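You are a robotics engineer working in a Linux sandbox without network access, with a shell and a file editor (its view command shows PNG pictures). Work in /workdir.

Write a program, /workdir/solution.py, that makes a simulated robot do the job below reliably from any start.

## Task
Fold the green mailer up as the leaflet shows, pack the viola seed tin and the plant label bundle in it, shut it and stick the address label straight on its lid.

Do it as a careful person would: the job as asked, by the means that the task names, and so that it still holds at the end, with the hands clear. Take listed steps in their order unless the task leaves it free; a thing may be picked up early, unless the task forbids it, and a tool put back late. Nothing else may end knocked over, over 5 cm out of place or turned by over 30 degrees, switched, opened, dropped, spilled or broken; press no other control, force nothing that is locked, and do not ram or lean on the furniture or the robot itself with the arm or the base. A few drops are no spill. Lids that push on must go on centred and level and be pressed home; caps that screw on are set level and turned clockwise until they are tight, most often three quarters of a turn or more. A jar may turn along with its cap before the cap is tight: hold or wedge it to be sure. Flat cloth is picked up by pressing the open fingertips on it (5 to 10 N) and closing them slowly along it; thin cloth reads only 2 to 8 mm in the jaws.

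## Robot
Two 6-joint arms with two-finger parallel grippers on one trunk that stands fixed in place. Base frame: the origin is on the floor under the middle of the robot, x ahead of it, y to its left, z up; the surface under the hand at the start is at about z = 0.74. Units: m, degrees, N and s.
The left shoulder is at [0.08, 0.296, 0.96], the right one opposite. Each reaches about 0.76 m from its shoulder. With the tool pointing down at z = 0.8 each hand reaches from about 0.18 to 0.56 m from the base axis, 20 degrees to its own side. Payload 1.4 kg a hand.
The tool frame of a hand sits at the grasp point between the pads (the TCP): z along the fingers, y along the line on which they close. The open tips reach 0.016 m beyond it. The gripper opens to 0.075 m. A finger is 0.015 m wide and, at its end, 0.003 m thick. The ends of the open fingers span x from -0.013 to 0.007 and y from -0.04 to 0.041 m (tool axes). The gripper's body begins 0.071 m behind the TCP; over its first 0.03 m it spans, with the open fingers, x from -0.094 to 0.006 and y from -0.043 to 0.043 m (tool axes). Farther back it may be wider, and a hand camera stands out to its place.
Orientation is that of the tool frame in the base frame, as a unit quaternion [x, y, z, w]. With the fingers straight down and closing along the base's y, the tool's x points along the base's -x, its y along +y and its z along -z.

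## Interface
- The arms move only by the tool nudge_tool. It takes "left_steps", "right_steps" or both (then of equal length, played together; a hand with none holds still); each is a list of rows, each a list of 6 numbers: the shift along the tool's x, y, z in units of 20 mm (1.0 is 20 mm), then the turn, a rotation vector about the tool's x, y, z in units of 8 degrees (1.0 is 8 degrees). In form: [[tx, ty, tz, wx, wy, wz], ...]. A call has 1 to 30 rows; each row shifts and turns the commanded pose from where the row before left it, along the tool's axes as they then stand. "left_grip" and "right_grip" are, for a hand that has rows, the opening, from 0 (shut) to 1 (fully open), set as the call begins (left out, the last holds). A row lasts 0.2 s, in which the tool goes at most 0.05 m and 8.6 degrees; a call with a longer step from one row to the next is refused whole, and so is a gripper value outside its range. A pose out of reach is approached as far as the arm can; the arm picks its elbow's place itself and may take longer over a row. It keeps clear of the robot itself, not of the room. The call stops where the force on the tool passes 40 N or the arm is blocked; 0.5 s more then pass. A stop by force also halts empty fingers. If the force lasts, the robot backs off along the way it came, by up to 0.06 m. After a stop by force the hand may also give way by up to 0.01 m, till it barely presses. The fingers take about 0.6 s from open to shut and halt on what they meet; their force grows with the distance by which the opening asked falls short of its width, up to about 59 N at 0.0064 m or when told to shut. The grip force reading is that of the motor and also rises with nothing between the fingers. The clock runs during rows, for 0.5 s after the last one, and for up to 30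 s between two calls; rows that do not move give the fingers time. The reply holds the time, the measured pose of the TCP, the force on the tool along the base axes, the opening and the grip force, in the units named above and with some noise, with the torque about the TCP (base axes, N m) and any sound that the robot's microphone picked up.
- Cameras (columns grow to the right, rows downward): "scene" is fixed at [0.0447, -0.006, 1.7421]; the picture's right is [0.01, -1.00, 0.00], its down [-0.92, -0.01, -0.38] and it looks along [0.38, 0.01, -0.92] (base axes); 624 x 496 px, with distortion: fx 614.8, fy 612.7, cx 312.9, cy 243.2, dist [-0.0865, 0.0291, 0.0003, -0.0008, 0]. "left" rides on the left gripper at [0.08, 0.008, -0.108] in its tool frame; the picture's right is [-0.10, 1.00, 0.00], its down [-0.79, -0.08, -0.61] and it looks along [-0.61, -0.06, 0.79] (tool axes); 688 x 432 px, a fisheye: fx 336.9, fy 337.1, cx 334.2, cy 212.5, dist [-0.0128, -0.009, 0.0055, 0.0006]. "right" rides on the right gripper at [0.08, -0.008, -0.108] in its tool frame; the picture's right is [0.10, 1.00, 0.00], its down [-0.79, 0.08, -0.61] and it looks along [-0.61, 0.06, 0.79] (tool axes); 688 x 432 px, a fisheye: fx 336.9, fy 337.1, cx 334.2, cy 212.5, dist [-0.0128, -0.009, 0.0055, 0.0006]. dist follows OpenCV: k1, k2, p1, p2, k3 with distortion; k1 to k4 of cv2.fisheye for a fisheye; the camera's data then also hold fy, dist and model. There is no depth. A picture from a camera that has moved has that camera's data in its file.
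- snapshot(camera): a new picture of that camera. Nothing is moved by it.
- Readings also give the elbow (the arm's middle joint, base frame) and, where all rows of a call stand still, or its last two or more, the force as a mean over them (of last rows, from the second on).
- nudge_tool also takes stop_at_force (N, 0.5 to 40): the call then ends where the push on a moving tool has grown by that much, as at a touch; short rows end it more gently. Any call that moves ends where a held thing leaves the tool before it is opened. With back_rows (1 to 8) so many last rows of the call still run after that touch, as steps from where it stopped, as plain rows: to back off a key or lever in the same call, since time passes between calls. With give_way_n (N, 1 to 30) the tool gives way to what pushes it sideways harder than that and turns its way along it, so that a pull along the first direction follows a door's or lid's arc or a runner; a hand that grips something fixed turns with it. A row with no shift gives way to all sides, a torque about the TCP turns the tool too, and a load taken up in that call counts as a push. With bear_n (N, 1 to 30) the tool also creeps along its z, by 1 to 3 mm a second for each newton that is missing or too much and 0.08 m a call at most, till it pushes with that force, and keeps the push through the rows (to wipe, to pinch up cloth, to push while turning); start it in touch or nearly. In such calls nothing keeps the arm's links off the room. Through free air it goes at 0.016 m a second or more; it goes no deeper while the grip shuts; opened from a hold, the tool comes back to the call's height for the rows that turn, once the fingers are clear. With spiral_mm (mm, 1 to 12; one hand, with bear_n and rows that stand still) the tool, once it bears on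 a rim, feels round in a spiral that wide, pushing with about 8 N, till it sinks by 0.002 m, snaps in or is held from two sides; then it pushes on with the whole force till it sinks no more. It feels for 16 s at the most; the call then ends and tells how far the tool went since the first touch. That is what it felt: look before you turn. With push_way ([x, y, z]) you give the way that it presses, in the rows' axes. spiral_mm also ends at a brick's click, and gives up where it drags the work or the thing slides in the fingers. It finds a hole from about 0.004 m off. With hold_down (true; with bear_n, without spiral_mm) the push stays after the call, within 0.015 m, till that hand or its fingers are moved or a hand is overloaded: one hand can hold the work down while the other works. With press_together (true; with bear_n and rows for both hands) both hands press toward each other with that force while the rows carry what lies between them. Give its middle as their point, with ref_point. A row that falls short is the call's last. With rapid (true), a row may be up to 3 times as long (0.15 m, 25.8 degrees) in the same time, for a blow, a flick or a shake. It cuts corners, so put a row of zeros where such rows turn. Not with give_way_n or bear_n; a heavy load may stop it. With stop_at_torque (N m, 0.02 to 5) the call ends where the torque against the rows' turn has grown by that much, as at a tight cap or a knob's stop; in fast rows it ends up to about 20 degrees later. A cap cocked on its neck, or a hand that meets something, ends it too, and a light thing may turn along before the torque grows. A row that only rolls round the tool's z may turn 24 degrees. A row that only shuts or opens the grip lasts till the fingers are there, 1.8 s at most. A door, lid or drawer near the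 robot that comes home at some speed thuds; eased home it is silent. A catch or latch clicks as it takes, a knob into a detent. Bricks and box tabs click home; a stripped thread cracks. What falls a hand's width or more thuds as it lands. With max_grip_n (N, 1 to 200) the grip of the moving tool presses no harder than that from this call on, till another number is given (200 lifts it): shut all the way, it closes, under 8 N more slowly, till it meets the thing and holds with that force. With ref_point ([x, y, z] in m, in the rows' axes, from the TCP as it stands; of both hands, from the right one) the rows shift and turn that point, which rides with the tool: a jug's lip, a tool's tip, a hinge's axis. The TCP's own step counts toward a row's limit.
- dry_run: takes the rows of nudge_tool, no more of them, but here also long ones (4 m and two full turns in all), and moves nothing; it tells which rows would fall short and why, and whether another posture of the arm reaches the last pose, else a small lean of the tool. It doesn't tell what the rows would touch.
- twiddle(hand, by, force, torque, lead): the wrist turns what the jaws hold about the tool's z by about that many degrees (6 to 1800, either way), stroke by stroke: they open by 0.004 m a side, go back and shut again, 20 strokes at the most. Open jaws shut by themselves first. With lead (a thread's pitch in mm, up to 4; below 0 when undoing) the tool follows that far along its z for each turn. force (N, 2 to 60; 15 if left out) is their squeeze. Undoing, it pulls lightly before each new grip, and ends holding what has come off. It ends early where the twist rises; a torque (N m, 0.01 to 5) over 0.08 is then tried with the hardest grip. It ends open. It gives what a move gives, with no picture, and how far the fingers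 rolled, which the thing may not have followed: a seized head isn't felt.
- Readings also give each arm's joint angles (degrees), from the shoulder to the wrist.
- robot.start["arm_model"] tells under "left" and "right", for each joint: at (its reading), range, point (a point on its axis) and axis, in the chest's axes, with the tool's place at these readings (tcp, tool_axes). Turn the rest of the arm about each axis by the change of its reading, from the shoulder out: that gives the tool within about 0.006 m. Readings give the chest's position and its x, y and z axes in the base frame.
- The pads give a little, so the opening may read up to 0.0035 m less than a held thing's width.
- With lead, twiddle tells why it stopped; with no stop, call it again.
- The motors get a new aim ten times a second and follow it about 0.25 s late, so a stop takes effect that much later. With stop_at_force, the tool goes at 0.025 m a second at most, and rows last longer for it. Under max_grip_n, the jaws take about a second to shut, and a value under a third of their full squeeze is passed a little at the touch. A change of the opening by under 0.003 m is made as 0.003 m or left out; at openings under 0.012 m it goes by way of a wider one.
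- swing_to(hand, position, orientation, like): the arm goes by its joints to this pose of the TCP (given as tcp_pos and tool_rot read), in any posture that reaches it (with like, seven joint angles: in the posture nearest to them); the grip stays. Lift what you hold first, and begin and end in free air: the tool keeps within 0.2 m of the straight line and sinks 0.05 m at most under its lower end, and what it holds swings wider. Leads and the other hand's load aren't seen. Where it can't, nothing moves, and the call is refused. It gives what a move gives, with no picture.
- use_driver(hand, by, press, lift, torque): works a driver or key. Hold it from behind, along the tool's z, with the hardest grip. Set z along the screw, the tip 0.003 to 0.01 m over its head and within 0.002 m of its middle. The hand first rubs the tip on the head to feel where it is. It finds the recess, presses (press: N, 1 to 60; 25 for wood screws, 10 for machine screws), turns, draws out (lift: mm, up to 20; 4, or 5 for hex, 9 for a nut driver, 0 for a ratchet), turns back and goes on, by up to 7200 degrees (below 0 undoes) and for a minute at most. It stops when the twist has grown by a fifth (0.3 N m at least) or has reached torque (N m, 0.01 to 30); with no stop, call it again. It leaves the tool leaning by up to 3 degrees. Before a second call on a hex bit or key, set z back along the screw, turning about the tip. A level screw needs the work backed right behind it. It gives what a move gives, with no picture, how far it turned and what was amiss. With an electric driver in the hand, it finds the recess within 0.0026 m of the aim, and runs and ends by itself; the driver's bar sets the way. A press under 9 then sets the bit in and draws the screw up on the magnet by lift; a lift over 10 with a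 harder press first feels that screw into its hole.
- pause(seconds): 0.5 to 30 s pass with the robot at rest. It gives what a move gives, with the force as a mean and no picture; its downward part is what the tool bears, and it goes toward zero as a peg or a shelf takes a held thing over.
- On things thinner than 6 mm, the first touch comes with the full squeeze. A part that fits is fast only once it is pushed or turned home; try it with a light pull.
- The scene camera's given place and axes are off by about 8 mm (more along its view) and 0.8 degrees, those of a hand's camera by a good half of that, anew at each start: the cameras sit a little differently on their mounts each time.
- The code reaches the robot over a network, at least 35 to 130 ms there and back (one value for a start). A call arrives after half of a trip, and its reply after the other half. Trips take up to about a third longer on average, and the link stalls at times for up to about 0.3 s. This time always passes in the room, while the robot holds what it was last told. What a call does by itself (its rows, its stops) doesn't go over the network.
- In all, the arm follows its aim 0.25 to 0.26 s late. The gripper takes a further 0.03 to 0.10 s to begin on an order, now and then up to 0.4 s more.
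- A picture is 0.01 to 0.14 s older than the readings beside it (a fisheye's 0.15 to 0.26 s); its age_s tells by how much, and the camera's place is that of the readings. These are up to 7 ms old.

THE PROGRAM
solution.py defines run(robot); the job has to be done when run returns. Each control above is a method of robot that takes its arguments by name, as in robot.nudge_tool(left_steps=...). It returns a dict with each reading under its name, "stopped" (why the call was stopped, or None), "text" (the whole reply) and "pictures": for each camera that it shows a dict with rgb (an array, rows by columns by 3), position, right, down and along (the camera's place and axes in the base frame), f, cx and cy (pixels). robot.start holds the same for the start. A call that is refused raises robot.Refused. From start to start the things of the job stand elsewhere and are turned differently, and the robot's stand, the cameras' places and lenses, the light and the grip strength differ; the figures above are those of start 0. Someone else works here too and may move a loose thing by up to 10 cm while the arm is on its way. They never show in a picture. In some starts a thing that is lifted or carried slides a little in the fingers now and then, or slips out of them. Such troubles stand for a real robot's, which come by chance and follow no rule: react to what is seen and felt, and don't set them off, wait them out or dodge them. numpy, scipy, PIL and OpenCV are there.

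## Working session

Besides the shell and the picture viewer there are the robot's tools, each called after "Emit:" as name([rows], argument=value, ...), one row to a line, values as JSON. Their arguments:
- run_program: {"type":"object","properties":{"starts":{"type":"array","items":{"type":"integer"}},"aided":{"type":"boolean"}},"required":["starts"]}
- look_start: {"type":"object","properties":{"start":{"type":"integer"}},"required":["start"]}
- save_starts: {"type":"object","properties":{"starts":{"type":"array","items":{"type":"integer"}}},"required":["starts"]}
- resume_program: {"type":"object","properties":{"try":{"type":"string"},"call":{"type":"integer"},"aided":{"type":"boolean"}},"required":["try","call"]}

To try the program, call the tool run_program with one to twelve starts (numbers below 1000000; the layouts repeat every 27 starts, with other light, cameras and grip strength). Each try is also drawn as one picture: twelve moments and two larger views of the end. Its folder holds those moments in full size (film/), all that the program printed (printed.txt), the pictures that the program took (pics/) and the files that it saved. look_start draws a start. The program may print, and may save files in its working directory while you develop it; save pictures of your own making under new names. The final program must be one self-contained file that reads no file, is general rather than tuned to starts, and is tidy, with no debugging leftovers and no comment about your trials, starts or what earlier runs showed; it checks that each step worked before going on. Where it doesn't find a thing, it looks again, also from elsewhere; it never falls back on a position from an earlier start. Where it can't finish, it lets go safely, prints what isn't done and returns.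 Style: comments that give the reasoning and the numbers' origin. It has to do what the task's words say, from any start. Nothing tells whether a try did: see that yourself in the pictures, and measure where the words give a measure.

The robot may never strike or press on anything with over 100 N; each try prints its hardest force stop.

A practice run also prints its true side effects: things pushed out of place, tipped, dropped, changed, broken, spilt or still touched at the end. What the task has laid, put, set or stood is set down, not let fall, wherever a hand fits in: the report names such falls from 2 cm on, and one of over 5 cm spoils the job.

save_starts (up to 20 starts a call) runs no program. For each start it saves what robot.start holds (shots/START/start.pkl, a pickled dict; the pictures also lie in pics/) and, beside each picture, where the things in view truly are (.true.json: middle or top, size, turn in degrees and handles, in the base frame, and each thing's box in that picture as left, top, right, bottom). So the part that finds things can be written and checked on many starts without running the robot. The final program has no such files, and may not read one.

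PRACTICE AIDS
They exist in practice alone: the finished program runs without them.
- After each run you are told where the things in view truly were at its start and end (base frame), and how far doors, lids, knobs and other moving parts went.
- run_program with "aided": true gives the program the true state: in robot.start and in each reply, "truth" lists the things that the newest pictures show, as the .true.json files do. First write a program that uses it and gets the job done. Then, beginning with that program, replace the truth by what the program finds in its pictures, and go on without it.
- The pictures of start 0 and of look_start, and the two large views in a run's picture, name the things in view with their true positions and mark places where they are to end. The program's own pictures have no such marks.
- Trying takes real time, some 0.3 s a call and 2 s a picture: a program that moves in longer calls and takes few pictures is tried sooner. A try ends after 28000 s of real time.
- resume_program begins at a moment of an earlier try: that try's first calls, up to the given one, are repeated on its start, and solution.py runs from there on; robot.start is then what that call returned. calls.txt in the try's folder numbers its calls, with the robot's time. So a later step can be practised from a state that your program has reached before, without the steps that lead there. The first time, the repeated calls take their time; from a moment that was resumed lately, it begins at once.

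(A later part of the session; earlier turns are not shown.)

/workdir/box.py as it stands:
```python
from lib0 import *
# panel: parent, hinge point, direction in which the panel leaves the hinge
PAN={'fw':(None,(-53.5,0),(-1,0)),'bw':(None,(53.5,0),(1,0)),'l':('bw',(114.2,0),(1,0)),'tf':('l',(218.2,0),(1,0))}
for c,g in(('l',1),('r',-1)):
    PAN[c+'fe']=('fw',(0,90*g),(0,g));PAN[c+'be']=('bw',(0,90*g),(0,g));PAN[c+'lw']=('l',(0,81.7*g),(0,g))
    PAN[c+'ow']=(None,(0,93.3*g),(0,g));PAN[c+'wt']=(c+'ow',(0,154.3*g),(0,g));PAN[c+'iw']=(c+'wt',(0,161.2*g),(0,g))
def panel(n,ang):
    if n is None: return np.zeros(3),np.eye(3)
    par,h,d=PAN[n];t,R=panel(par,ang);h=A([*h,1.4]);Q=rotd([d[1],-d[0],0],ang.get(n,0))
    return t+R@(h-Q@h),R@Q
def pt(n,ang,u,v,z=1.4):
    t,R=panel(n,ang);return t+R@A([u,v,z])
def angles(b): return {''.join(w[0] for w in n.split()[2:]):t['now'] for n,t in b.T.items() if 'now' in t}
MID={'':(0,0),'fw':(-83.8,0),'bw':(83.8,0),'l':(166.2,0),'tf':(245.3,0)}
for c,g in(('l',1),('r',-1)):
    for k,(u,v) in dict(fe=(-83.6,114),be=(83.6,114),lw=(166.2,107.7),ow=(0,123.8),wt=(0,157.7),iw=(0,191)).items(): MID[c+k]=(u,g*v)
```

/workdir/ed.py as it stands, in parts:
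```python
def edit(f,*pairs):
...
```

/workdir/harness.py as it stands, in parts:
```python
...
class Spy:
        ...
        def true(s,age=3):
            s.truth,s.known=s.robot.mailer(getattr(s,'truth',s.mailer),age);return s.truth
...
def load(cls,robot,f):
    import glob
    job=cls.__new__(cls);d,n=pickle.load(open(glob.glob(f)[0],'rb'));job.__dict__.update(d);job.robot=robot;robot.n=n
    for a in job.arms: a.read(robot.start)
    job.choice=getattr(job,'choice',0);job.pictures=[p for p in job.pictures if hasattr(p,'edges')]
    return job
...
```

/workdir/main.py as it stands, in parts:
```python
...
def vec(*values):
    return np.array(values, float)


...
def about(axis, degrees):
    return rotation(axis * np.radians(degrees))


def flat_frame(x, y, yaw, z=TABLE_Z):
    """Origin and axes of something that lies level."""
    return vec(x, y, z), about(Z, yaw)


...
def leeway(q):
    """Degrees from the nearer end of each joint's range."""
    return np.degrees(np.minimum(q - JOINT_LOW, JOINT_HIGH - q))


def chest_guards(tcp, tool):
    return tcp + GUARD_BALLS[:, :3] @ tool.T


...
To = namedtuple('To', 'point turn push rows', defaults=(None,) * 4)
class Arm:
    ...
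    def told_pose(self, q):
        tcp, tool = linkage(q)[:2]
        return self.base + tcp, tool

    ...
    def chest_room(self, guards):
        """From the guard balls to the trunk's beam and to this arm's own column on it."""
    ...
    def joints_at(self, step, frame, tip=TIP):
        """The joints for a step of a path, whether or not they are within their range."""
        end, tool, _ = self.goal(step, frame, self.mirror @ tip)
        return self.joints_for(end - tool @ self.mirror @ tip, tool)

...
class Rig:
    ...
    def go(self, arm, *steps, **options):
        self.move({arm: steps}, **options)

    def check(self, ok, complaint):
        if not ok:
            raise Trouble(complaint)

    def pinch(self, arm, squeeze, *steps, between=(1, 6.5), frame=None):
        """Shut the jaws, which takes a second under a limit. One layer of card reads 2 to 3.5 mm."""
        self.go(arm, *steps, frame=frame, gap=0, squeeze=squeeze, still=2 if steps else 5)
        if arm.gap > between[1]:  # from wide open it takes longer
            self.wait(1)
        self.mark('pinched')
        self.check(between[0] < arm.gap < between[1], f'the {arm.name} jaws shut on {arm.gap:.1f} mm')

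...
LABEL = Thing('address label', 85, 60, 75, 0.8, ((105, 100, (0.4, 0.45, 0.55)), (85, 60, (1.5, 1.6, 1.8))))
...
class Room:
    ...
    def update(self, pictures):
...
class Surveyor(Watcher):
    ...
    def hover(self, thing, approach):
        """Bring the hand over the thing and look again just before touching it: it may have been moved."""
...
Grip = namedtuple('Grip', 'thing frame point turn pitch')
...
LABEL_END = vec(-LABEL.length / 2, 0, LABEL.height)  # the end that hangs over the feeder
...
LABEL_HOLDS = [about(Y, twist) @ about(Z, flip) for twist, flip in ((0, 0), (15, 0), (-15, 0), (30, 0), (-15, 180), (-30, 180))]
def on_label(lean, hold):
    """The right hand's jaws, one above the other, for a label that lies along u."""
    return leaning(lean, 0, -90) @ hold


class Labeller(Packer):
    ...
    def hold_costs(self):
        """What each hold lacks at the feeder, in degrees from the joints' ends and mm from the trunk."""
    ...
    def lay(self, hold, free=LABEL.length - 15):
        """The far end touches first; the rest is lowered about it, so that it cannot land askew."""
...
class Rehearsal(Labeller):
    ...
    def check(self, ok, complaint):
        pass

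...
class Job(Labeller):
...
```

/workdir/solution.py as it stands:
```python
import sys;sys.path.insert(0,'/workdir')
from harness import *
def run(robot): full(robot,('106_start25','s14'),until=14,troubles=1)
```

```bash
cd /workdir && cat src/8_pack.py; cat harness.py; cat fs.sh rs.sh br.sh lg.sh ed.py mk.sh; cat g26.py
```

```text
# ---------------------------------------------------------------------------- packing and shutting

# The fingers thicken to 15 mm at the rim's height and the upright lid leaves the wrist little
# room. So the tin goes to the back with the hand leaning away from the lid, and the bundle before it.
BERTHS = {TIN: (vec(15, -10, 0), 14), BUNDLE: (vec(-25, -5, 0), -3)}
GRIP_HEIGHT = 7  # of the fingertips above the thing's underside
LANE = 265  # the v at which a hand, turned any way, passes the lid's wing
SHUT = 83  # the pictures put a shut lid at 85 to 89 degrees, and one that has sprung up under 80

Grip = namedtuple('Grip', 'thing frame point turn pitch')


def on_lid(lid, turn, force=0, off=0):
    return To(spot('lid', TUCK_U - 29, 10, -off, back=90, lid=lid), turn, -force * Z)


class Packer(Folder):
    """From the finished tray to the shut box."""

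    def __init__(self, robot):
        super().__init__(robot)
        self.grip = None

    def grip_for(self, thing, frame):
        """The most nearly upright grip across a thing that is in reach and clear of the mailer."""
        arm, card = self.left, self.mailer.dots()
        options = []
        for pitch, roll, flip in grid((0, 10, 20, 35), (0, -12, 12, -24, 24), (0, 180)):
            turn = about(Z, flip) @ about(X, roll) @ leaning(pitch, 0)
            q = arm.joints_at(To(GRIP_HEIGHT * Z, turn), frame)
            centres, radii = arm.balls(q)
            room = (np.minimum(norm(centres[:, None] - card).min(1), self.room.clearance(centres)) - radii).min()
            room = min(room, arm.chest_room(chest_guards(*arm.told_pose(q))))
            spare = min(leeway(q).min(), leeway(arm.joints_at(To(-85 * turn[:, 2], turn), frame)).min() + 8)
            cost = pitch + 1.2 * abs(roll) + 5 * max(0, 14 - spare) + 3 * max(0, 15 - room) - spare / 10
            options.append((cost, Grip(thing, frame, GRIP_HEIGHT * Z, turn, pitch)))
        return min(options, key=lambda option: option[0])[1]

    def by_the_lane(self, end, turn, height):
        """A way for the left hand round the lid's wing; it turns while it is well clear."""
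        start = self.at(self.left)
        if norm((end - start)[:2]) < 40 and norm(rotvec_of(self.mailer.frame[1] @ turn @ self.left.aim[1].T)) < 0.5:
            return []
        return [To(vec(start[0], max(start[1], LANE), height)), To(vec(end[0], max(end[1], LANE), height), turn)]

    def carrier(self):
        """The hand that has a thing in it. The pads give a little, so the opening reads up to 3.5 mm short."""
        if self.grip and (self.grip.thing is LABEL or abs(self.left.gap + 1 - self.grip.thing.width) < 4):
            return self.hand_for(self.grip.thing)
        return None

    def put_back(self):
        """Set down what is in the hand where it was taken from."""
        arm, grip = self.carrier(), self.grip
        self.go(arm, To(grip.point + 100 * Z, grip.turn), To(grip.point + 15 * Z), To(grip.point, rows=4), frame=grip.frame)
        self.go(arm, To(rows=3), To(grip.point - 70 * grip.turn[:, 2]), frame=grip.frame, gap=min(OPEN, arm.gap + 20))
        self.grip = None

    def pick(self, thing):
        arm, gap, grips = self.left, min(OPEN, thing.width + 22), []

        def approach(frame):
            grips.append(self.grip_for(thing, frame))
            origin, axes = self.mailer.frame
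            turn = axes.T @ frame[1] @ grips[-1].turn
            above = (frame[0] - origin) @ axes + GRIP_HEIGHT * Z - 90 * turn[:, 2]
            self.go(arm, *self.by_the_lane(above, turn, 105), To(above, turn), gap=gap, stride=35, still=1)

        frame = self.hover(thing, approach)
        grip = grips[-1]._replace(frame=frame)
        # With a sideways lean, one open finger hangs lower than the other.
        low = max(GRIP_HEIGHT, 2 + gap / 2 * abs(grip.turn[2, 1]))
        self.go(arm, To(low * Z - 25 * grip.turn[:, 2], grip.turn), To(low * Z, rows=4), frame=frame, still=1)
        self.go(arm, To(GRIP_HEIGHT * Z, rows=3), frame=frame, gap=0, squeeze=25, still=4)
        self.mark('gripped')
        self.grip = grip
        self.check(self.carrier(), f'the jaws missed the {thing.name}')

    def stow(self, thing, pitch):
        """It is carried just high enough to pass over what lies about, and lifted beside the tray."""
        arm, (berth, lean) = self.left, BERTHS[thing]
        turn = about(Y, -lean) @ leaning(0, -pitch, -90)
        # The lower edge of the tilted thing meets the floor first.
        seat = berth + (THICKNESS + GRIP_HEIGHT + thing.width / 2 * abs(np.sin(np.radians(lean)))) * Z
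        above, beside = seat + 72 * about(Y, -lean) @ Z, vec(-10, 195, 44)
        start = self.at(arm)
        if start[1] > 110 or start[0] > 60:
            self.go(arm, To(vec(*start[:2], max(start[2], 44))), *self.by_the_lane(beside, turn, 44), To(beside, turn), stride=25)
            self.check(self.carrier(), f'the {thing.name} slipped from the jaws')
            self.go(arm, To(beside + 41 * Z))
        self.go(arm, To(above, turn), stride=25, still=1)
        self.mark('above')
        self.go(arm, To(0.2 * above + 0.8 * seat), To(seat - 1 * Z, rows=4), stride=10, still=1)
        self.mark('seated')
        self.check(self.carrier(), f'the {thing.name} slipped from the jaws')
        self.go(arm, gap=thing.width + 5.5, still=3)
        self.grip = None
        if thing is TIN:  # it now lies under the rear finger, and the front one can push it home
            self.go(arm, To(vec(-4, berth[1], 13), rows=4), tip=finger(-21), gap=42, still=1)
            self.mark('pushed')
            self.go(arm, To(vec(-10, berth[1], 16)), tip=finger(-21))
        self.go(arm, To(above + 15 * Z), stride=12, still=1)

    def pack(self, thing):
        arm = self.left
        if not self.carrier():
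            self.place_for(Packer.stow, {(thing, 10): 0}, reaching_in=True)
            self.pick(thing)
        self.stow(thing, self.grip.pitch)
        sighting = self.sight_at(thing, [self.picture(arm.name)], BERTHS[thing][0] + THICKNESS * Z, 35)
        self.mark(f'score {sighting.score:.2f} {sighting.shift}')
        self.go(arm, To(vec(-20, 150, 110)))
        self.ready(arm)
        self.look()
        self.check(sighting.score > 0.4, f'the {thing.name} does not show in the tray')
        self.loose.remove(thing)
        del self.room.places[thing]

    def fold_tuck(self, arm, farthest=145):
        """Pinched from the side and rolled over its crease; a push would only shut the lid."""
        self.hold_side(self.other(arm))
        now, approach = self.angles(arm), unit(vec(0.02, 1, 0.25))

        def on_tuck(angle, away=0):
            angles = dict(back=now['back'], lid=now['lid'], tuck=angle)
            point, turn = jaws_on('tuck', TUCK_U + 33, 55, approach, -1, **angles)
            # Beyond a right angle, a push on the flap no longer bends the lid.
            return To(point + away * approach, turn, np.interp(angle, (85, 115), (0, 7)) * facing('tuck', **angles))

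        halfway = To(vec(20, 180, 230), pointing(-unit(vec(0, 1, 1.2)), -X))
        # The wrist's roll ends short of an unfolded flap, so the jaws begin 20 degrees on.
        first = max(20, now['tuck'])
        self.go(arm, halfway, on_tuck(now['tuck'], 60)._replace(turn=on_tuck(first).turn), gap=44, stride=30)
        self.go(arm, To(on_tuck(now['tuck']).point), stride=12, still=1)
        self.pinch(arm, 40, on_tuck(first)._replace(rows=4))
        self.expect(arm, lid=4, tuck=70)
        self.go(arm, *[on_tuck(a) for a in np.linspace(first, farthest, 14)[1:]], still=1)
        self.hold_still(arm, 15)
        self.go(arm, *[on_tuck(a) for a in np.linspace(farthest, 0.58 * farthest, 7)[1:]])
        self.go(arm, To(rows=2), on_tuck(0.58 * farthest, 60), gap=26)
        self.go(arm, halfway._replace(point=vec(0, 200, 190)), READY, stride=30)
        self.leave_side(self.other(arm))
        self.confirm(arm, tuck=52)

    def fold_wing(self, arm):
        self.hold_side(self.other(arm))
        now = self.angles(arm)

        def behind(angle, share=1.0, off=4):
            # The lid gives some degrees under the push.
            angles = dict(back=now['back'], lid=now['lid'] + 4 * share * np.cos(np.radians(angle)), wing=angle)
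            return To(spot('wing', 166, WING_V + 40, -off, **angles), leaning(np.interp(angle, (0, 150), (-5, 38)), -50),
                      4 * share * facing('wing', **angles))

        # The finger is 20 mm wide at its end, and the lid's lean is only known to 5 degrees.
        start, clear = behind(min(0, now['wing']), 0, 26), behind(85, 0, 20).point
        self.go(arm, To(vec(10, 200, 140), start.turn), To(start.point + vec(3, 45, 30)), start, gap=0, still=1)
        self.expect(arm, wing=98)
        self.go(arm, *[behind(a) for a in np.linspace(8, 158, 16)], still=1)
        self.mark('wing')
        self.wait(15)
        self.go(arm, *[behind(a, (a - 90) / 70) for a in np.linspace(158, 90, 5)], To(clear, push=0), To(clear + vec(-10, 70, 30)),
                READY)
        self.leave_side(self.other(arm))
        self.confirm(arm, wing=82)

    def tuck_in(self, arm):
        """The flap only clears the front wall when bent beyond 106 degrees. One fingertip presses on
        it and so brings the lid down; the other then comes on the lid, and the fork holds the corner bent."""
        now = self.angles(arm)

        def on_tuck(lid, tuck, lean, force=0, off=0, rows=2):
            return To(spot('tuck', TUCK_U + 25, 10, -off, back=now['back'], lid=max(lid, now['lid']), tuck=tuck),
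                      leaning(lean, -10, -90), -force * Z, rows)

        def front(gap):
            return vec(3, -gap / 2 - 1, 16)

        def rear(gap):
            return vec(3, gap / 2, 16)

        lid, tuck = now['lid'], now['tuck']
        self.go(arm, To(vec(0, 170, 220), leaning(6, -10, -90)), on_tuck(lid, tuck, 6, 0, 35, None), on_tuck(lid, tuck, 6, 0, 8),
                tip=front(40), gap=40, stride=30)
        self.go(arm, on_tuck(lid, tuck, 6), on_tuck(lid, max(tuck, 88), 6, 3), on_tuck(lid + 2, 100, 6, 6),
                on_tuck(lid + 7, 108, 6, 8.5), tip=front(40), still=1)
        self.mark('press')
        self.go(arm, *[on_tuck(max(a, lid + 10), *rest) for a, *rest in ((20, 108, 6, 7), (32, 103, 6, 5), (43, 100, 8, 4))],
                tip=front(40), still=1)
        self.mark('43')
        self.go(arm, on_tuck(48, 120, 17, 3.5, rows=3), tip=front(28), gap=28, still=2)
        self.mark('fork')
        self.go(arm, on_tuck(60, 120, 26, 3, rows=3), tip=front(28), still=1)
        self.mark('60')
        self.go(arm, on_tuck(74, 118, 34, 3, rows=3), tip=front(28), still=1)
        self.mark('in')
        # Let go now, the lid would spring up again. So the rear finger stays on it while the hand
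        # turns upright, which lifts the front finger out. Once that is above the wall the jaws
        # open wide, or else the corner may stay wedged in them.
        self.go(arm, on_lid(78, leaning(34, -10, -90), 3)._replace(rows=2), on_lid(79, leaning(17, -10, -90), 5),
                tip=rear(34), gap=34, still=1)
        self.mark('half')
        self.go(arm, on_lid(79, leaning(8, -10, -90), 5)._replace(rows=2), on_lid(79, leaning(-4, -10, -90), 5),
                tip=rear(52), gap=52, still=1)
        self.mark('upright')
        self.press_home(arm, leaning(-4, -10, -90), rear(52))

    def press_home(self, arm, turn, tip):
        """The flap's friction on the front wall then keeps the lid shut."""
        self.expect(arm, lid=91, tuck=88)
        self.go(arm, on_lid(90, turn, 5)._replace(rows=5), on_lid(90, turn, 10)._replace(rows=3), tip=tip, still=1)
        self.mark('pressed')
        self.wait(15)
        self.go(arm, on_lid(90, turn), on_lid(90, turn, off=60), READY, tip=tip)
        self.confirm(arm, lid=SHUT)

    def press_lid(self, arm):
        lid, turn = self.angles(arm)['lid'] + self.angles(arm)['back'] - 90, leaning(8, -5)
        self.go(arm, on_lid(lid, turn, off=50), on_lid(lid, turn, off=8), gap=0)
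        self.press_home(arm, turn, TIP)

    def shut(self, arm):
        if self.angles(arm)['lid'] < 64:
            self.tuck_in(arm)
        else:
            self.press_lid(arm)
        self.lock(arm, wing=90, wing_r=90, tuck=88)


"dev harness: logging, checkpoints, truth"
import sys,os,pickle,time,traceback,numpy as np
sys.path.insert(0,'/workdir')
import main
from main import *
np.set_printoptions(suppress=True,linewidth=200,precision=1)
SHORT={'fw':'front','bw':'back','l':'lid','tf':'tuck'}
for c,s in(('l',''),('r','_r')):
    for k,v in dict(fe='front_ear',be='back_ear',lw='wing',ow='outer',wt='top',iw='inner').items(): SHORT[c+k]=v+s
LONG={v:k for k,v in SHORT.items()}
import box
MID={SHORT.get(k,'floor'):v for k,v in box.MID.items()}
def brief(an,low=2.5): return ' '.join(f'{LONG[k]}={v:.0f}' for k,v in an.items() if abs(v)>=low)
class Spy:
    def __init__(s,robot):
        s.robot=robot;s.start=robot.start;s.Refused=robot.Refused;s.n=0;s.T={};s.age={};s.f=open('log.txt','w');s.logs=[];s.upd(robot.start);s.clock=0;s.looks=[]
    def say(s,*a): print(*a,file=s.f,flush=True)
    def upd(s,r):
        for t in r.get('truth',[]): s.T[t['name']]=t;s.age[t['name']]=s.n
    def __getattr__(s,name):
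        def f(**k):
            try: r=getattr(s.robot,name)(**k)
            except s.robot.Refused as e: s.n+=1;s.say('  ! refused',s.n,name,str(e)[:150]);raise
            s.n+=1
            if name=='snapshot': s.upd(r)
            s.clock=r.get('clock',s.clock)
            for l in r['text'].split('\n'):
                if any(w in l for w in('heard','reach','short','stopped','leant','thud')): s.say('  !',s.n,l[:130])
            s.logs.append((name,k,{a:b for a,b in r.items() if a!='pictures'},s.n));return r
        return f
    def mailer(s,prior,age=3):
        "true mailer from the middles of its panels; unseen creases keep the prior"
        an=dict(prior.angles);obs={};known=set()
        for n,t in s.T.items():
            if s.n-s.age[n]<age and n.startswith('green mailer') and 'inside' not in n and 'centre' in t:
                k=SHORT.get(''.join(w[0] for w in n.split()[2:]),'floor');obs[k]=np.array(t['centre'])*1000
                if 'now' in t: an[k]=t['now'];known.add(k)
        if len(obs)<2: return prior,known
        free=[k for k in CREASES if k not in known];a0=np.array([an[k] for k in free],float)
        def res(x):
            a=dict(an,**dict(zip(free,x[3:])));o,R=flat_frame(*x[:3])
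            return np.r_[np.concatenate([R@spot(k,*MID[k],**a)+o-p for k,p in obs.items()]),(x[3:]-a0)*0.01]
        x=least_squares(res,np.r_[prior.pose,a0]).x
        return Mailer(x[:3],dict(an,**dict(zip(free,x[3:])))),known
def slim(p):
    "a picture small enough to keep"
    q=Picture.__new__(Picture);q.__dict__.update({k:v for k,v in p.__dict__.items() if k in('focal','middle','fisheye','lens','eye','axes','told','table_colour')})
    return dict(q.__dict__,raw=cv2.imencode('.png',p.raw)[1],arm=p.arm.name if p.arm else None)
def unslim(d):
    p=Picture(dict(f=d['focal'][0],fy=d['focal'][1],cx=d['middle'][0],cy=d['middle'][1],model='fisheye' if d['fisheye'] else '',dist=d['lens'],position=d['eye']/1000,right=d['axes'][:,0],down=d['axes'][:,1],along=d['axes'][:,2],rgb=cv2.imdecode(d['raw'],1)),d['table_colour'])
    p.raw=cv2.imdecode(d['raw'],1);p.arm=d['arm'];return p
def dev(cls,cheat=True,marks=True):
    class Dev(cls):
        def picture(s,camera,shot=None):
            shot=shot or s.call('snapshot',camera=camera)['pictures'][camera]
            p=super().picture(camera,shot);p.raw=shot['rgb'];return p
        def true(s,age=3):
            s.truth,s.known=s.robot.mailer(getattr(s,'truth',s.mailer),age);return s.truth
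        def track(s,pictures,spans,unsure):
            true=s.true(3);prior=s.mailer;t=time.time()
            m=true if cheat else super().track(pictures,spans,unsure)
            s.robot.looks.append(dict(n=s.robot.n,pictures=[slim(p) for p in pictures],spans=spans,prior=(prior.pose,prior.angles),true=(true.pose,true.angles),known=s.known,got=(m.pose,m.angles),locked=set(s.locked)))
            if not hasattr(s,'bias'): s.bias=m.pose-true.pose
            e=m.pose-true.pose-s.bias;bad=' '.join(f'{LONG[k]}={m.angles[k]:.0f}({true.angles[k]:.0f})' for k in CREASES if k in s.known and k not in s.locked and abs(m.angles[k]-true.angles[k])>6)
            s.robot.say(s.robot.n,'LOOK',np.round(m.pose).astype(int),s.changed(m.angles),*(['POSE',e] if norm(e*[1,1,2])>3.5 else []),*(['ERR',bad] if bad else []),*([f'ex {x:.2f}'] if (x:=explained(m,pictures))<0.85 else []))
            return m
        def true_frame(s,name,z=TABLE_Z):
            t=s.robot.T[name];c=np.array(t['centre'])*1000
            return flat_frame(c[0],c[1],t['yaw']+(0 if t['size'][0]>t['size'][1] else 90),z)
        def tell(s,*names):
            o,ax=s.true().frame
            for n in names:
                t=s.robot.T[n];s.robot.say('     ',n,(np.array(t['centre'])*1000-o)@ax,'yaw',round(t['yaw']-s.truth.pose[2],1),'tilt',t['tilt'],'age',s.robot.n-s.robot.age[n])
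        def changed(s,an):
            old=getattr(s,'said',{});new={k:v for k,v in an.items() if abs(v-old.get(k,0))>=2.5};s.said={**old,**new}
            return brief(new,0)
        def mark(s,tag):
            if not marks: return
            s.robot.snapshot(camera='scene');t=s.true(1);b=getattr(s,'bias',np.zeros(3));d=s.mailer.frame[1].T@(t.frame[0]+b*[1,1,0]-s.mailer.frame[0])
            hands=' '.join(f"{a.name[0].upper()}{np.round(s.at(a)).astype(int)}{np.round(s.at(a)-s.aimed_at(a)).astype(int)}g{a.gap:.1f}" for a in s.arms if s.at(a)[1]<185 or s.at(a)[2]<100)
            s.robot.say(s.robot.n,' ',tag,s.changed({k:t.angles[k] for k in s.known}),'| d',np.round(d[:2]),round(t.pose[2]+b[2]-s.mailer.pose[2]),hands)
    return Dev
def save(job,name):
    d={k:v for k,v in job.__dict__.items() if k!='robot' and not callable(v)}
    pickle.dump((d,job.robot.n),open(f'{name}.ck','wb'));job.robot.say('== checkpoint',name,'call',job.robot.n,'clock',job.robot.clock)
def load(cls,robot,f):
    import glob
    job=cls.__new__(cls);d,n=pickle.load(open(glob.glob(f)[0],'rb'));job.__dict__.update(d);job.robot=robot;robot.n=n
    for a in job.arms: a.read(robot.start)
    job.choice=getattr(job,'choice',0);job.pictures=[p for p in job.pictures if hasattr(p,'edges')]
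    return job
def guard(spy,f):
    try: f()
    except Exception: spy.say(traceback.format_exc()[-700:])
    finally: pickle.dump(spy.logs,open('logs.pkl','wb'));pickle.dump(spy.looks,open('looks.pkl','wb'))
LACKS=['card','path','floor']+[a+b for a in 'LR' for b in('j0','j1','j2','j3','j4','j5','chest','room','edge')]
def lacks(n,i):
    names=['card','floor']+[a+b for a in 'LR' for b in('j0','j1','j2','j3','j4','j5','chest','room','motor','lid','edge')]
    return ' '.join(f'{k}={v:.0f}' for k,v in zip(names,n.lacks[:,i]) if v>=1.5)
class Stop(Exception): pass
def devjob(marks=True,until=None,troubles=99):
    class J(dev(Job,False,marks)):
        def planned(s,n,pose,x):
            if n is None: s.robot.say('   plan ->',pose,*(['for',x] if norm(pose-x) else []))
            elif n.costs(pose[None],x)[0]>4: s.robot.say('   plan',pose.round(),lacks(n,0))
        def attempt(s,title,*a,**k):
            i=len(s.done)
            if until is not None and i>until: raise Stop
            if i: save(s,f's{i}',title)
            return super().attempt(title,*a,**k)
        def report(s,text):
            s.robot.say(s.robot.n,'TROUBLE',text);print(s.robot.n,text);s.ntroubles=getattr(s,'ntroubles',0)+1
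            if s.ntroubles>troubles: raise Stop
    return J
def save(job,name,title=''):
    d={k:v for k,v in job.__dict__.items() if k not in('robot','ntroubles') and not callable(v)}
    d['pictures']=d.get('pictures',[])[:1]
    pickle.dump((d,job.robot.n),open(f'{name}.ck','wb'));job.robot.say('==',name,title,'call',job.robot.n,'clock',job.robot.clock,'MB',__import__('resource').getrusage(0).ru_maxrss//1024)
def guard(spy,f):
    try: f()
    except Stop: pass
    except Exception: spy.say(traceback.format_exc()[-700:]);print('CRASH')
    finally: pickle.dump(spy.logs,open('logs.pkl','wb'));pickle.dump(spy.looks,open('looks.pkl','wb'))
def full(robot,ck=None,**k):
    spy=Spy(robot);J=devjob(**k)
    def f():
        j=load(J,spy,f'/workdir/runs/{ck[0]}*/{ck[1]}.ck') if ck else J(spy)
        j.finish()
    guard(spy,f)
# fs.sh [options]: set up solution.py for full dev runs
cat > /workdir/solution.py <<F
import sys;sys.path.insert(0,'/workdir')
from harness import *
def run(robot): full(robot,${1:-troubles=2})
F
# rs.sh run step until [troubles]: set up solution.py for a resume and print the call number
cat > /workdir/solution.py <<F
import sys;sys.path.insert(0,'/workdir')
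from harness import *
def run(robot): full(robot,('$1','s$2'),until=$3,troubles=${4:-2})
F
grep -h "^== s$2 " /workdir/runs/$1*/log.txt
# br.sh run...: plans, troubles and odd looks only
for d in $(for r in "$@"; do ls -d /workdir/runs/$r*; done); do echo "# $(basename $d) $(grep '^==' $d/log.txt | tail -1 | cut -c4-60)"; grep -E "TROUBLE|plan|Error|thud|ex 0|score|FINAL" $d/log.txt | sed -E 's/ +/ /g; s/\. / /g; s/\.\]/]/g; s/\[ /[/g; s/While trying to //' | cut -c1-150; done
# lg.sh run [from-step]: the log without the noise
cat /workdir/runs/$1*/log.txt | awk -v s="== s${2:-0} " 'BEGIN{p=(s=="== s0 ")} index($0,s)==1{p=1} p' | sed -E 's/ +/ /g; s/\. / /g; s/\.\]/]/g; s/\[ /[/g' | cut -c1-${3:-170}
def edit(f,*pairs):
    "(old,new) or (from,upto,new)"
    s=open(f'/workdir/src/{f}.py').read()
    for p in pairs:
        if len(p)==2:
            assert s.count(p[0])==1,(f,p[0],s.count(p[0]));s=s.replace(*p)
        else:
            a=s.index(p[0]);b=s.index(p[1],a) if p[1] else len(s);s=s[:a]+p[2]+s[b:]
    open(f'/workdir/src/{f}.py','w').write(s)
    import os;os.system('sh /workdir/mk.sh')
cat /workdir/src/*.py > /workdir/main.py
from harness import *
import glob
from dev import save as sv, tile
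j=Job.__new__(Job);j.__dict__.update(pickle.load(open('runs/106_start20/s14.ck','rb'))[0]);arm=j.right
L=pickle.load(open(f'/workdir/runs/108_start20/logs.pkl','rb'))
for name,k,r,n in L:
    if n in(604,631): arm.read(r);print(np.c_[arm.balls(arm.q)][5:].round().tolist())
for f in sorted(glob.glob('runs/10[346]_*/s1.ck')):
    room=pickle.load(open(f,'rb'))[0]['room'];c=Room.CELLS[room.top];near=c[c[:,0]<350]
    print(f.split('/')[1][9:],near[:,1].min(),near[:,1].max(),c[:,0].min(),end=' | ')
ims=[cv2.resize(cv2.imread(glob.glob(f'shots/{s}/pics/*scene.png')[0])[...,::-1],None,fx=.42,fy=.42,interpolation=cv2.INTER_AREA) for s in range(27)]
sv(tile(ims,7))
```

```bash
cd /workdir && python - <<'E'
from ed import edit
edit('9_label',
("LOOSE_LABEL = LABEL._replace(height=0)  # off its feeder\n\n\n","LOOSE_LABEL = LABEL._replace(height=0)  # off its feeder\n"),
("LABEL_HOLDS = [about(Y, twist) @ about(Z, flip) for twist, flip in ((0, 0), (15, 0), (-15, 0), (30, 0), (-15, 180), (-30, 180))]\n",
"""LABEL_HOLDS = [about(Y, twist) @ about(Z, flip) for twist, flip in ((0, 0), (15, 0), (-15, 0), (30, 0), (-15, 180), (0, 180))]
# From that end: above it, before it, on it, and three points of the way up.
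PEEL = [LABEL_END + vec(u, 0, z) for u, z in ((-20, 60), (-10, 4), (15, 2), (12, 15), (7, 40), (0, 90))]
"""),
("    def hold_costs(self):","    def lay(",
'''    def hold_costs(self):
        """What each hold lacks at the feeder, in degrees from the joints' ends and mm from the trunk.
        A wall stands at the table's right end, so the arm had better not stick out far either."""
        arm, costs = self.right, []
        for rank, hold in enumerate(LABEL_HOLDS):
            postures = [arm.joints_at(To(point, on_label(42, hold)), self.room.places[LABEL]) for point in PEEL]
            room = min(arm.chest_room(chest_guards(*arm.told_pose(q))) for q in postures)
            out = max((radii - centres[:, 1]).max() for centres, radii in map(arm.balls, postures))
            costs.append(1.5 * rank + max(0, 10 - leeway(np.array(postures)).min()) + max(0, 10 - room) + max(0, out - 555) / 3)
        return np.array(costs)

    def peel(self):
        """Pinch the end that hangs over the feeder and lift the label off from that end."""
        arm, turn, (above, before, on, *way_up) = self.right, on_label(42, LABEL_HOLDS[self.choice]), PEEL

        def approach(frame):
            self.check(self.hold_costs()[self.choice] < self.hold_costs().min() + 10, 'the feeder was moved')
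            self.go(arm, To(above, turn), frame=frame, gap=34, stride=35, still=1)

        frame = self.hover(LABEL, approach)
        self.go(arm, To(before, turn), To(on), frame=frame, stride=10, still=1)
        self.pinch(arm, 20, between=(-1, 2))
        self.grip = Grip(LABEL, frame, on, turn, 42)
        self.go(arm, *map(To, way_up), frame=frame, stride=10, still=1)

'''))
E
cat > g27.py <<'E'
from harness import *
import json,glob
j=Job.__new__(Job);j.__dict__.update(pickle.load(open('runs/106_start20/s14.ck','rb'))[0]);arm=j.right;arm.errors=np.zeros(18)
for s in range(27):
    for f in glob.glob(f'shots/{s}/pics/*scene*.true.json')+glob.glob(f'shots/{s}/*scene*.true.json'):
        d=json.load(open(f));d=d if isinstance(d,list) else d.get('things',d)
        for t in d:
            if t['name']=='address label': p=(*(1000*np.array(t['centre'][:2])),t['yaw']+90)
    j.room.places[LABEL]=flat_frame(*p);c=j.hold_costs()
    print(s,np.round(p),c.argmin(),c.round())
E
python g27.py; sh rs.sh 106_start20 14 14 2
```

```text
0 [ 477. -250.   25.] 0 [ 1.  2. 16.  4.  6.  8.]
1 [ 309. -447.  -31.] 3 [14.  8. 26.  4. 59. 66.]
2 [ 461. -362.   19.] 3 [16.  6. 34.  4. 12.  8.]
3 [ 411. -241.  -12.] 0 [ 0.  2.  3.  4. 13. 15.]
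4 [ 381. -437.  -28.] 1 [ 2.  2.  8.  4.  7. 13.]
5 [ 598. -278.  -20.] 0 [ 0.  2.  3.  4.  6. 12.]
6 [ 619. -221.   -4.] 0 [0. 2. 3. 4. 6. 8.]
7 [ 369. -280.   -1.] 1 [ 9.  2. 16.  4. 13. 20.]
8 [ 393. -292.  -10.] 0 [ 1.  2. 11.  4. 14. 16.]
9 [ 470. -329.  -21.] 0 [0. 2. 3. 4. 6. 8.]
10 [ 574. -272.  -16.] 0 [0. 2. 3. 4. 6. 8.]
11 [ 605. -357.   26.] 5 [17. 10. 32.  9. 11.  8.]
12 [ 532. -207.  -25.] 0 [ 0.  2.  3. 10. 21. 32.]
13 [ 612. -243.   25.] 0 [ 1.  2. 12.  4.  6.  8.]
14 [ 580. -241.  -28.] 0 [ 0.  2.  3. 24. 18. 28.]
15 [ 515. -128.   -4.] 0 [ 0.  2.  3.  4.  7. 16.]
16 [ 403. -346.   26.] 5 [31. 16. 53. 17. 13.  8.]
17 [ 491. -346.   -4.] 0 [0. 2. 3. 4. 6. 8.]
18 [ 583. -300.    6.] 0 [0. 2. 3. 4. 6. 8.]
19 [ 509. -252.  -29.] 0 [ 0.  2.  3.  4. 20. 32.]
20 [ 306. -396.   25.] 5 [123. 103. 127.  77.  33.  31.]
21 [ 371. -294.  -13.] 1 [ 3.  2. 14.  4. 19. 20.]
22 [ 366. -430.  -23.] 1 [ 7.  2. 11.  4.  6. 14.]
23 [ 483. -332.    0.] 0 [0. 2. 3. 4. 6. 8.]
24 [ 519. -405.    2.] 0 [0. 2. 9. 4. 9. 8.]
25 [ 480. -334.   33.] 5 [31. 19. 51. 14. 10.  8.]
26 [ 389. -252.  -11.] 0 [ 0.  2.  9.  4. 17. 15.]
== s14 stick on the label call 595 clock 1115.6
```

Emit:
resume_program(try="106_start20", call=595, aided=true)

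```text
start 20: the program ran to its end; ended at 1196 s after 41 calls; force stops 0; side effects: none; picture: runs/109_start20/film.png
truly, at the start (base frame, m): green mailer middle [0.354, -0.013, 0.741], turned -99.0 degrees; viola seed tin middle [0.385, 0.361, 0.748], turned -176.0 degrees; green mailer inside top [0.358, -0.014, 0.743], turned -99.0 degrees; plant label bundle middle [0.57, 0.198, 0.748], turned 178.0 degrees; address label middle [0.306, -0.396, 0.815], turned -65.0 degrees; green mailer left inner wall middle [0.386, 0.175, 0.741], turned to 0.0 degrees (shut 90.0, open 0.0); green mailer left wall top middle [0.38, 0.142, 0.741], turned to 0.0 degrees (shut 90.0, open 0.0); green mailer left outer wall middle [0.374, 0.109, 0.741], turned to -0.0 degrees (shut 90.0, open 0.0); green mailer left front ear middle [0.291, 0.112, 0.741], turned to -0.0 degrees (shut 90.0, open 0.0); green mailer left back ear middle [0.454, 0.085, 0.741], turned to 0.0 degrees (shut 90.0, open 0.0); green mailer right front ear middle [0.254, -0.112, 0.741], turned to -0.0 degrees (shut 90.0, open 0.0); green mailer right outer wall middle [0.334, -0.136, 0.741], turned to -0.0 degrees (shut 90.0, open 0.0); green mailer front wall middle [0.271, 0.001, 0.741], turned to 0.0 degrees (shut 90.0, open 0.0); green mailer right wall top middle [0.328, -0.169, 0.741], turned to 0.0 degrees (shut 90.0, open 0.0); green mailer right inner wall middle [0.322, -0.202, 0.741], turned to 0.0 degrees (shut 90.0, open 0.0); green mailer left lid wing middle [0.536, 0.062, 0.741], turned to 0.0 degrees (shut 90.0, open 0.0)
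truly, at the end (base frame, m): address label middle [0.42, -0.011, 0.802], turned -86.0 degrees; green mailer left wall top middle [0.409, 0.098, 0.803], turned to 79.7 degrees (shut 90.0, open 0.0); green mailer right wall top middle [0.421, -0.081, 0.802], turned to 92.0 degrees (shut 90.0, open 0.0); green mailer right outer wall middle [0.422, -0.085, 0.772], turned to 89.6 degrees (shut 90.0, open 0.0); green mailer left outer wall middle [0.409, 0.102, 0.772], turned to 89.6 degrees (shut 90.0, open 0.0); green mailer left inner wall middle [0.409, 0.095, 0.774], turned to 99.5 degrees (shut 90.0, open 0.0); green mailer right inner wall middle [0.421, -0.078, 0.772], turned to 87.3 degrees (shut 90.0, open 0.0); green mailer right lid wing middle [0.422, -0.069, 0.778], turned to 99.7 degrees (shut 90.0, open 0.0); label feeder middle [0.342, -0.379, 0.777], turned -65.0 degrees; green mailer lid middle [0.416, 0.009, 0.8], turned to 91.5 degrees (shut 90.0, open 0.0); green mailer front wall middle [0.362, 0.005, 0.772], turned to 89.4 degrees (shut 90.0, open 0.0); green mailer back wall middle [0.468, 0.012, 0.772], turned to 91.1 degrees (shut 90.0, open 0.0); cover card middle [0.358, 0.535, 0.751], turned -89.0 degrees; batten rest middle [0.406, 0.535, 0.744], turned -90.0 degrees; blue blotter middle [0.443, 0.535, 0.751], turned -89.0 degrees; pink blotter middle [0.273, 0.535, 0.751], turned -91.0 degrees
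truly, parts that move: green mailer left inner wall turns from 90 (shut) to 0 (open) degrees: 0 at the start, 0 to 99.5 on the way, 99.5 at the end; green mailer left wall top turns from 90 (shut) to 0 (open) degrees: 0 at the start, 0 to 79.7 on the way, 79.7 at the end; green mailer left outer wall turns from 90 (shut) to 0 (open) degrees: -0 at the start, -0 to 89.6 on the way, 89.6 at the end; green mailer left front ear turns from 90 (shut) to 0 (open) degrees: -0 at the start, -0 to -0 on the way, -0 at the end; green mailer left back ear turns from 90 (shut) to 0 (open) degrees: 0 at the start, 0 to 0 on the way, 0 at the end; green mailer right front ear turns from 90 (shut) to 0 (open) degrees: -0 at the start, -0 to -0 on the way, -0 at the end; green mailer right outer wall turns from 90 (shut) to 0 (open) degrees: -0 at the start, -0 to 89.6 on the way, 89.6 at the end; green mailer front wall turns from 90 (shut) to 0 (open) degrees: 0 at the start, 0 to 89.4 on the way, 89.4 at the end
The mailer is folded, packed, shut and labelled.
```

```bash
cd /workdir && sh lg.sh 109_start20; sh rs.sh 106_start25 14 14 2
```

```text
== s14 stick on the label call 595 clock 0 MB 106
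596 hold 4 riw=87 l=91 rwt=92 | d [-1 -1] 0 R[-19 181 129][0 0 0]g33.8
 plan [388 -27 -0] Rchest=3
 plan -> [410 0 4]
603 LOOK [416 3 3] l=88 tf=88 rlw=90 rwt=82 riw=98
608 pinched riw=87 l=91 rwt=92 | d [-2 1] 0 R[-162 401 85][3 -1 8]g0.3
612 score 0.73 [1.5 -0.5 -0 ] 0.0 | d [-2 1] 0 R[-15 20 114][0 1 -1]g0.3
614 touch | d [-2 1] 0 R[-15 19 101][-1 0 -1]g0.3
616 down | d [-2 1] 0 R[-27 19 68][1 0 3]g0.3
619 pinned | d [-2 1] 0 L[9 -13 65][-2 2 4]g0.0 R[-27 19 68][2 0 3]g0.3
622 out | d [-2 1] 0 L[9 -13 65][-2 2 4]g0.0 R[-59 19 71][1 0 1]g12.2
635 LOOK [415 4 3] rwt=82 riw=98 ex 0.76
636 score 0.81 [2.5 -0.5 0 ] -0.6 riw=87 rlw=100 rwt=92 | d [-1 0] 0 
== s14 stick on the label call 588 clock 1138.2
```

View /workdir/runs/109_start20/film.png

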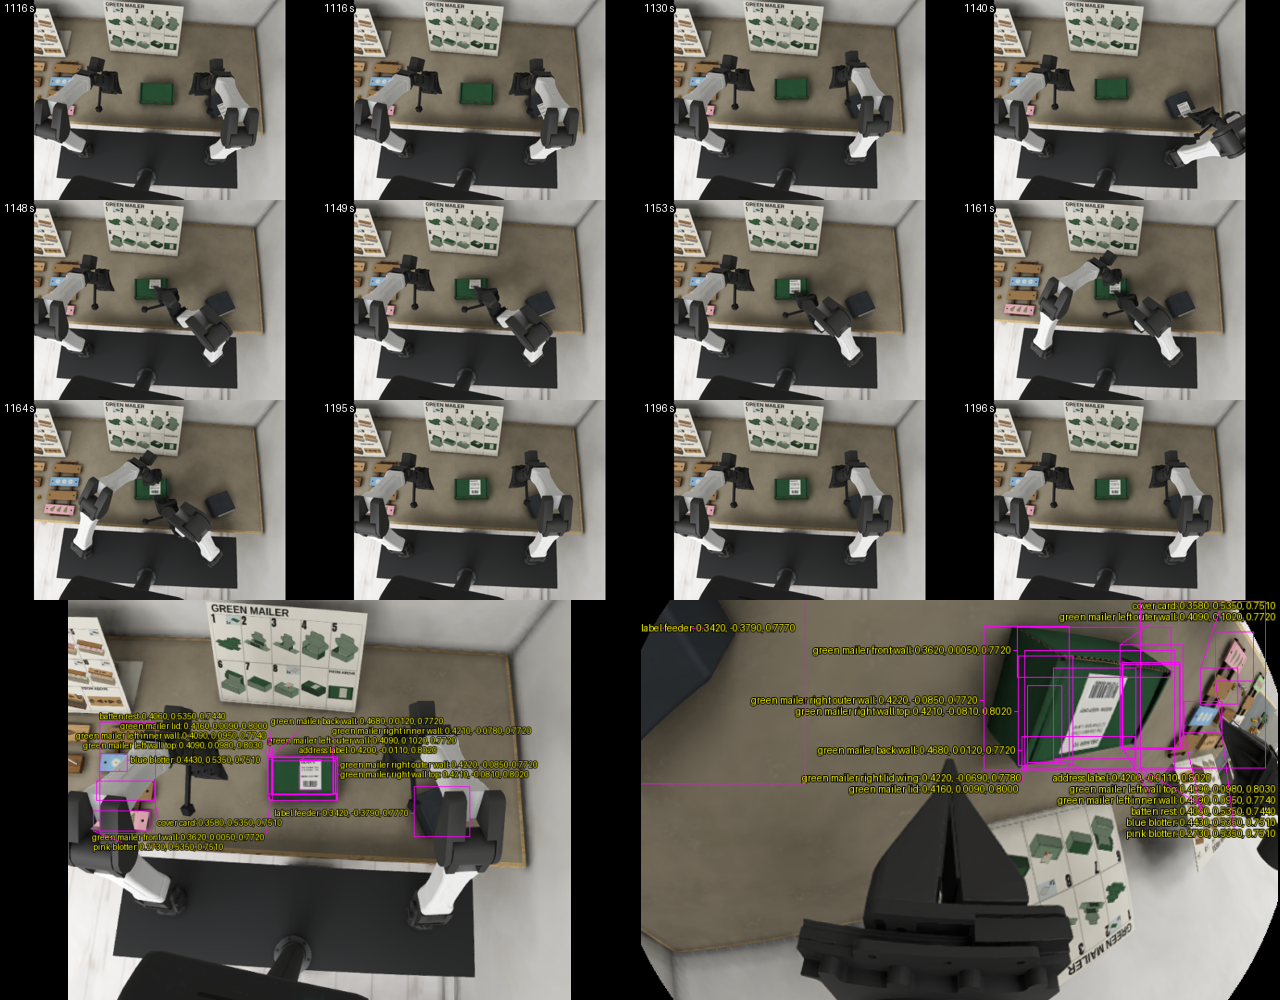

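Emit:
resume_program(try="106_start25", call=588, aided=true)

```text
start 25: the program ran to its end; ended at 1218 s after 41 calls; force stops 1, the hardest at 42 N; side effects: none; picture: runs/110_start25/film.png
truly, at the start (base frame, m): green mailer middle [0.319, -0.019, 0.741], turned -69.0 degrees; viola seed tin middle [0.472, 0.281, 0.748], turned -87.0 degrees; green mailer inside top [0.322, -0.018, 0.743], turned -69.0 degrees; plant label bundle middle [0.269, 0.278, 0.748], turned -33.0 degrees; address label middle [0.48, -0.334, 0.815], turned -57.0 degrees; green mailer right outer wall middle [0.364, -0.134, 0.741], turned to -0.0 degrees (shut 90.0, open 0.0); green mailer right front ear middle [0.283, -0.155, 0.741], turned to -0.0 degrees (shut 90.0, open 0.0); green mailer right wall top middle [0.376, -0.166, 0.741], turned to 0.0 degrees (shut 90.0, open 0.0); green mailer front wall middle [0.241, -0.05, 0.741], turned to 0.0 degrees (shut 90.0, open 0.0); green mailer right inner wall middle [0.389, -0.197, 0.741], turned to 0.0 degrees (shut 90.0, open 0.0); green mailer right back ear middle [0.437, -0.094, 0.741], turned to 0.0 degrees (shut 90.0, open 0.0); green mailer back wall middle [0.397, 0.012, 0.741], turned to -0.0 degrees (shut 90.0, open 0.0); green mailer left wall top middle [0.261, 0.128, 0.741], turned to 0.0 degrees (shut 90.0, open 0.0); green mailer left back ear middle [0.354, 0.117, 0.741], turned to 0.0 degrees (shut 90.0, open 0.0); green mailer left outer wall middle [0.273, 0.096, 0.741], turned to -0.0 degrees (shut 90.0, open 0.0); green mailer left inner wall middle [0.249, 0.159, 0.741], turned to 0.0 degrees (shut 90.0, open 0.0)
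truly, at the end (base frame, m): address label middle [0.42, -0.04, 0.802], turned -85.0 degrees; green mailer left wall top middle [0.404, 0.067, 0.803], turned to 82.1 degrees (shut 90.0, open 0.0); green mailer right wall top middle [0.424, -0.112, 0.802], turned to 91.0 degrees (shut 90.0, open 0.0); green mailer left outer wall middle [0.404, 0.07, 0.772], turned to 89.6 degrees (shut 90.0, open 0.0); green mailer right outer wall middle [0.424, -0.116, 0.772], turned to 89.5 degrees (shut 90.0, open 0.0); green mailer left inner wall middle [0.405, 0.063, 0.773], turned to 97.2 degrees (shut 90.0, open 0.0); green mailer left lid wing middle [0.406, 0.059, 0.778], turned to 89.0 degrees (shut 90.0, open 0.0); green mailer right lid wing middle [0.424, -0.104, 0.778], turned to 89.0 degrees (shut 90.0, open 0.0); green mailer right inner wall middle [0.424, -0.108, 0.772], turned to 88.4 degrees (shut 90.0, open 0.0); label feeder middle [0.514, -0.312, 0.777], turned -57.0 degrees; green mailer lid middle [0.415, -0.023, 0.8], turned to 91.5 degrees (shut 90.0, open 0.0); green mailer front wall middle [0.361, -0.029, 0.772], turned to 89.4 degrees (shut 90.0, open 0.0); green mailer back wall middle [0.467, -0.017, 0.772], turned to 91.1 degrees (shut 90.0, open 0.0); blue blotter middle [0.393, 0.485, 0.751], turned -89.0 degrees; batten rest middle [0.356, 0.485, 0.744], turned -90.0 degrees; cover card middle [0.308, 0.485, 0.751], turned -89.0 degrees
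truly, parts that move: green mailer right outer wall turns from 90 (shut) to 0 (open) degrees: -0 at the start, -0.2 to 90.5 on the way, 89.5 at the end; green mailer right front ear turns from 90 (shut) to 0 (open) degrees: -0 at the start, -26.5 to 155.7 on the way, 89.5 at the end; green mailer right wall top turns from 90 (shut) to 0 (open) degrees: 0 at the start, 0 to 99.5 on the way, 91 at the end; green mailer front wall turns from 90 (shut) to 0 (open) degrees: 0 at the start, 0 to 145.9 on the way, 89.4 at the end; green mailer right inner wall turns from 90 (shut) to 0 (open) degrees: 0 at the start, -0.1 to 106 on the way, 88.4 at the end; green mailer right back ear turns from 90 (shut) to 0 (open) degrees: 0 at the start, -28.7 to 168.7 on the way, 89.5 at the end; green mailer back wall turns from 90 (shut) to 0 (open) degrees: -0 at the start, -0 to 92 on the way, 91.1 at the end; green mailer left wall top turns from 90 (shut) to 0 (open) degrees: 0 at the start, 0 to 94.5 on the way, 82.1 at the end
The mailer is folded, packed, shut and labelled.
```

```bash
cd /workdir && python - <<'E'
from ed import edit
edit('9_label',
("# Ways to hold it, the handiest on the lid first","# From that end",
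"""# Ways to hold it: turned between the pads, and with the hand rolled over. The last two bring the
# wrist to its end over the lid, which counts against them.
LABEL_HOLDS = [about(Y, twist) @ about(Z, flip) for twist, flip in ((0, 0), (15, 0), (-15, 0), (30, 0), (-15, 180), (0, 180))]
HOLD_COSTS = (0, 1.5, 3, 4.5, 8, 10)
"""),
("for rank, hold in enumerate(LABEL_HOLDS):","for hold, cost in zip(LABEL_HOLDS, HOLD_COSTS):"),
("costs.append(1.5 * rank + max","costs.append(cost + max"))
E
sh fs.sh troubles=4; df -h /workdir | tail -1; du -sh runs
```

```text
/dev/vda        252G   14G   68G  17% /
13G	runs
```

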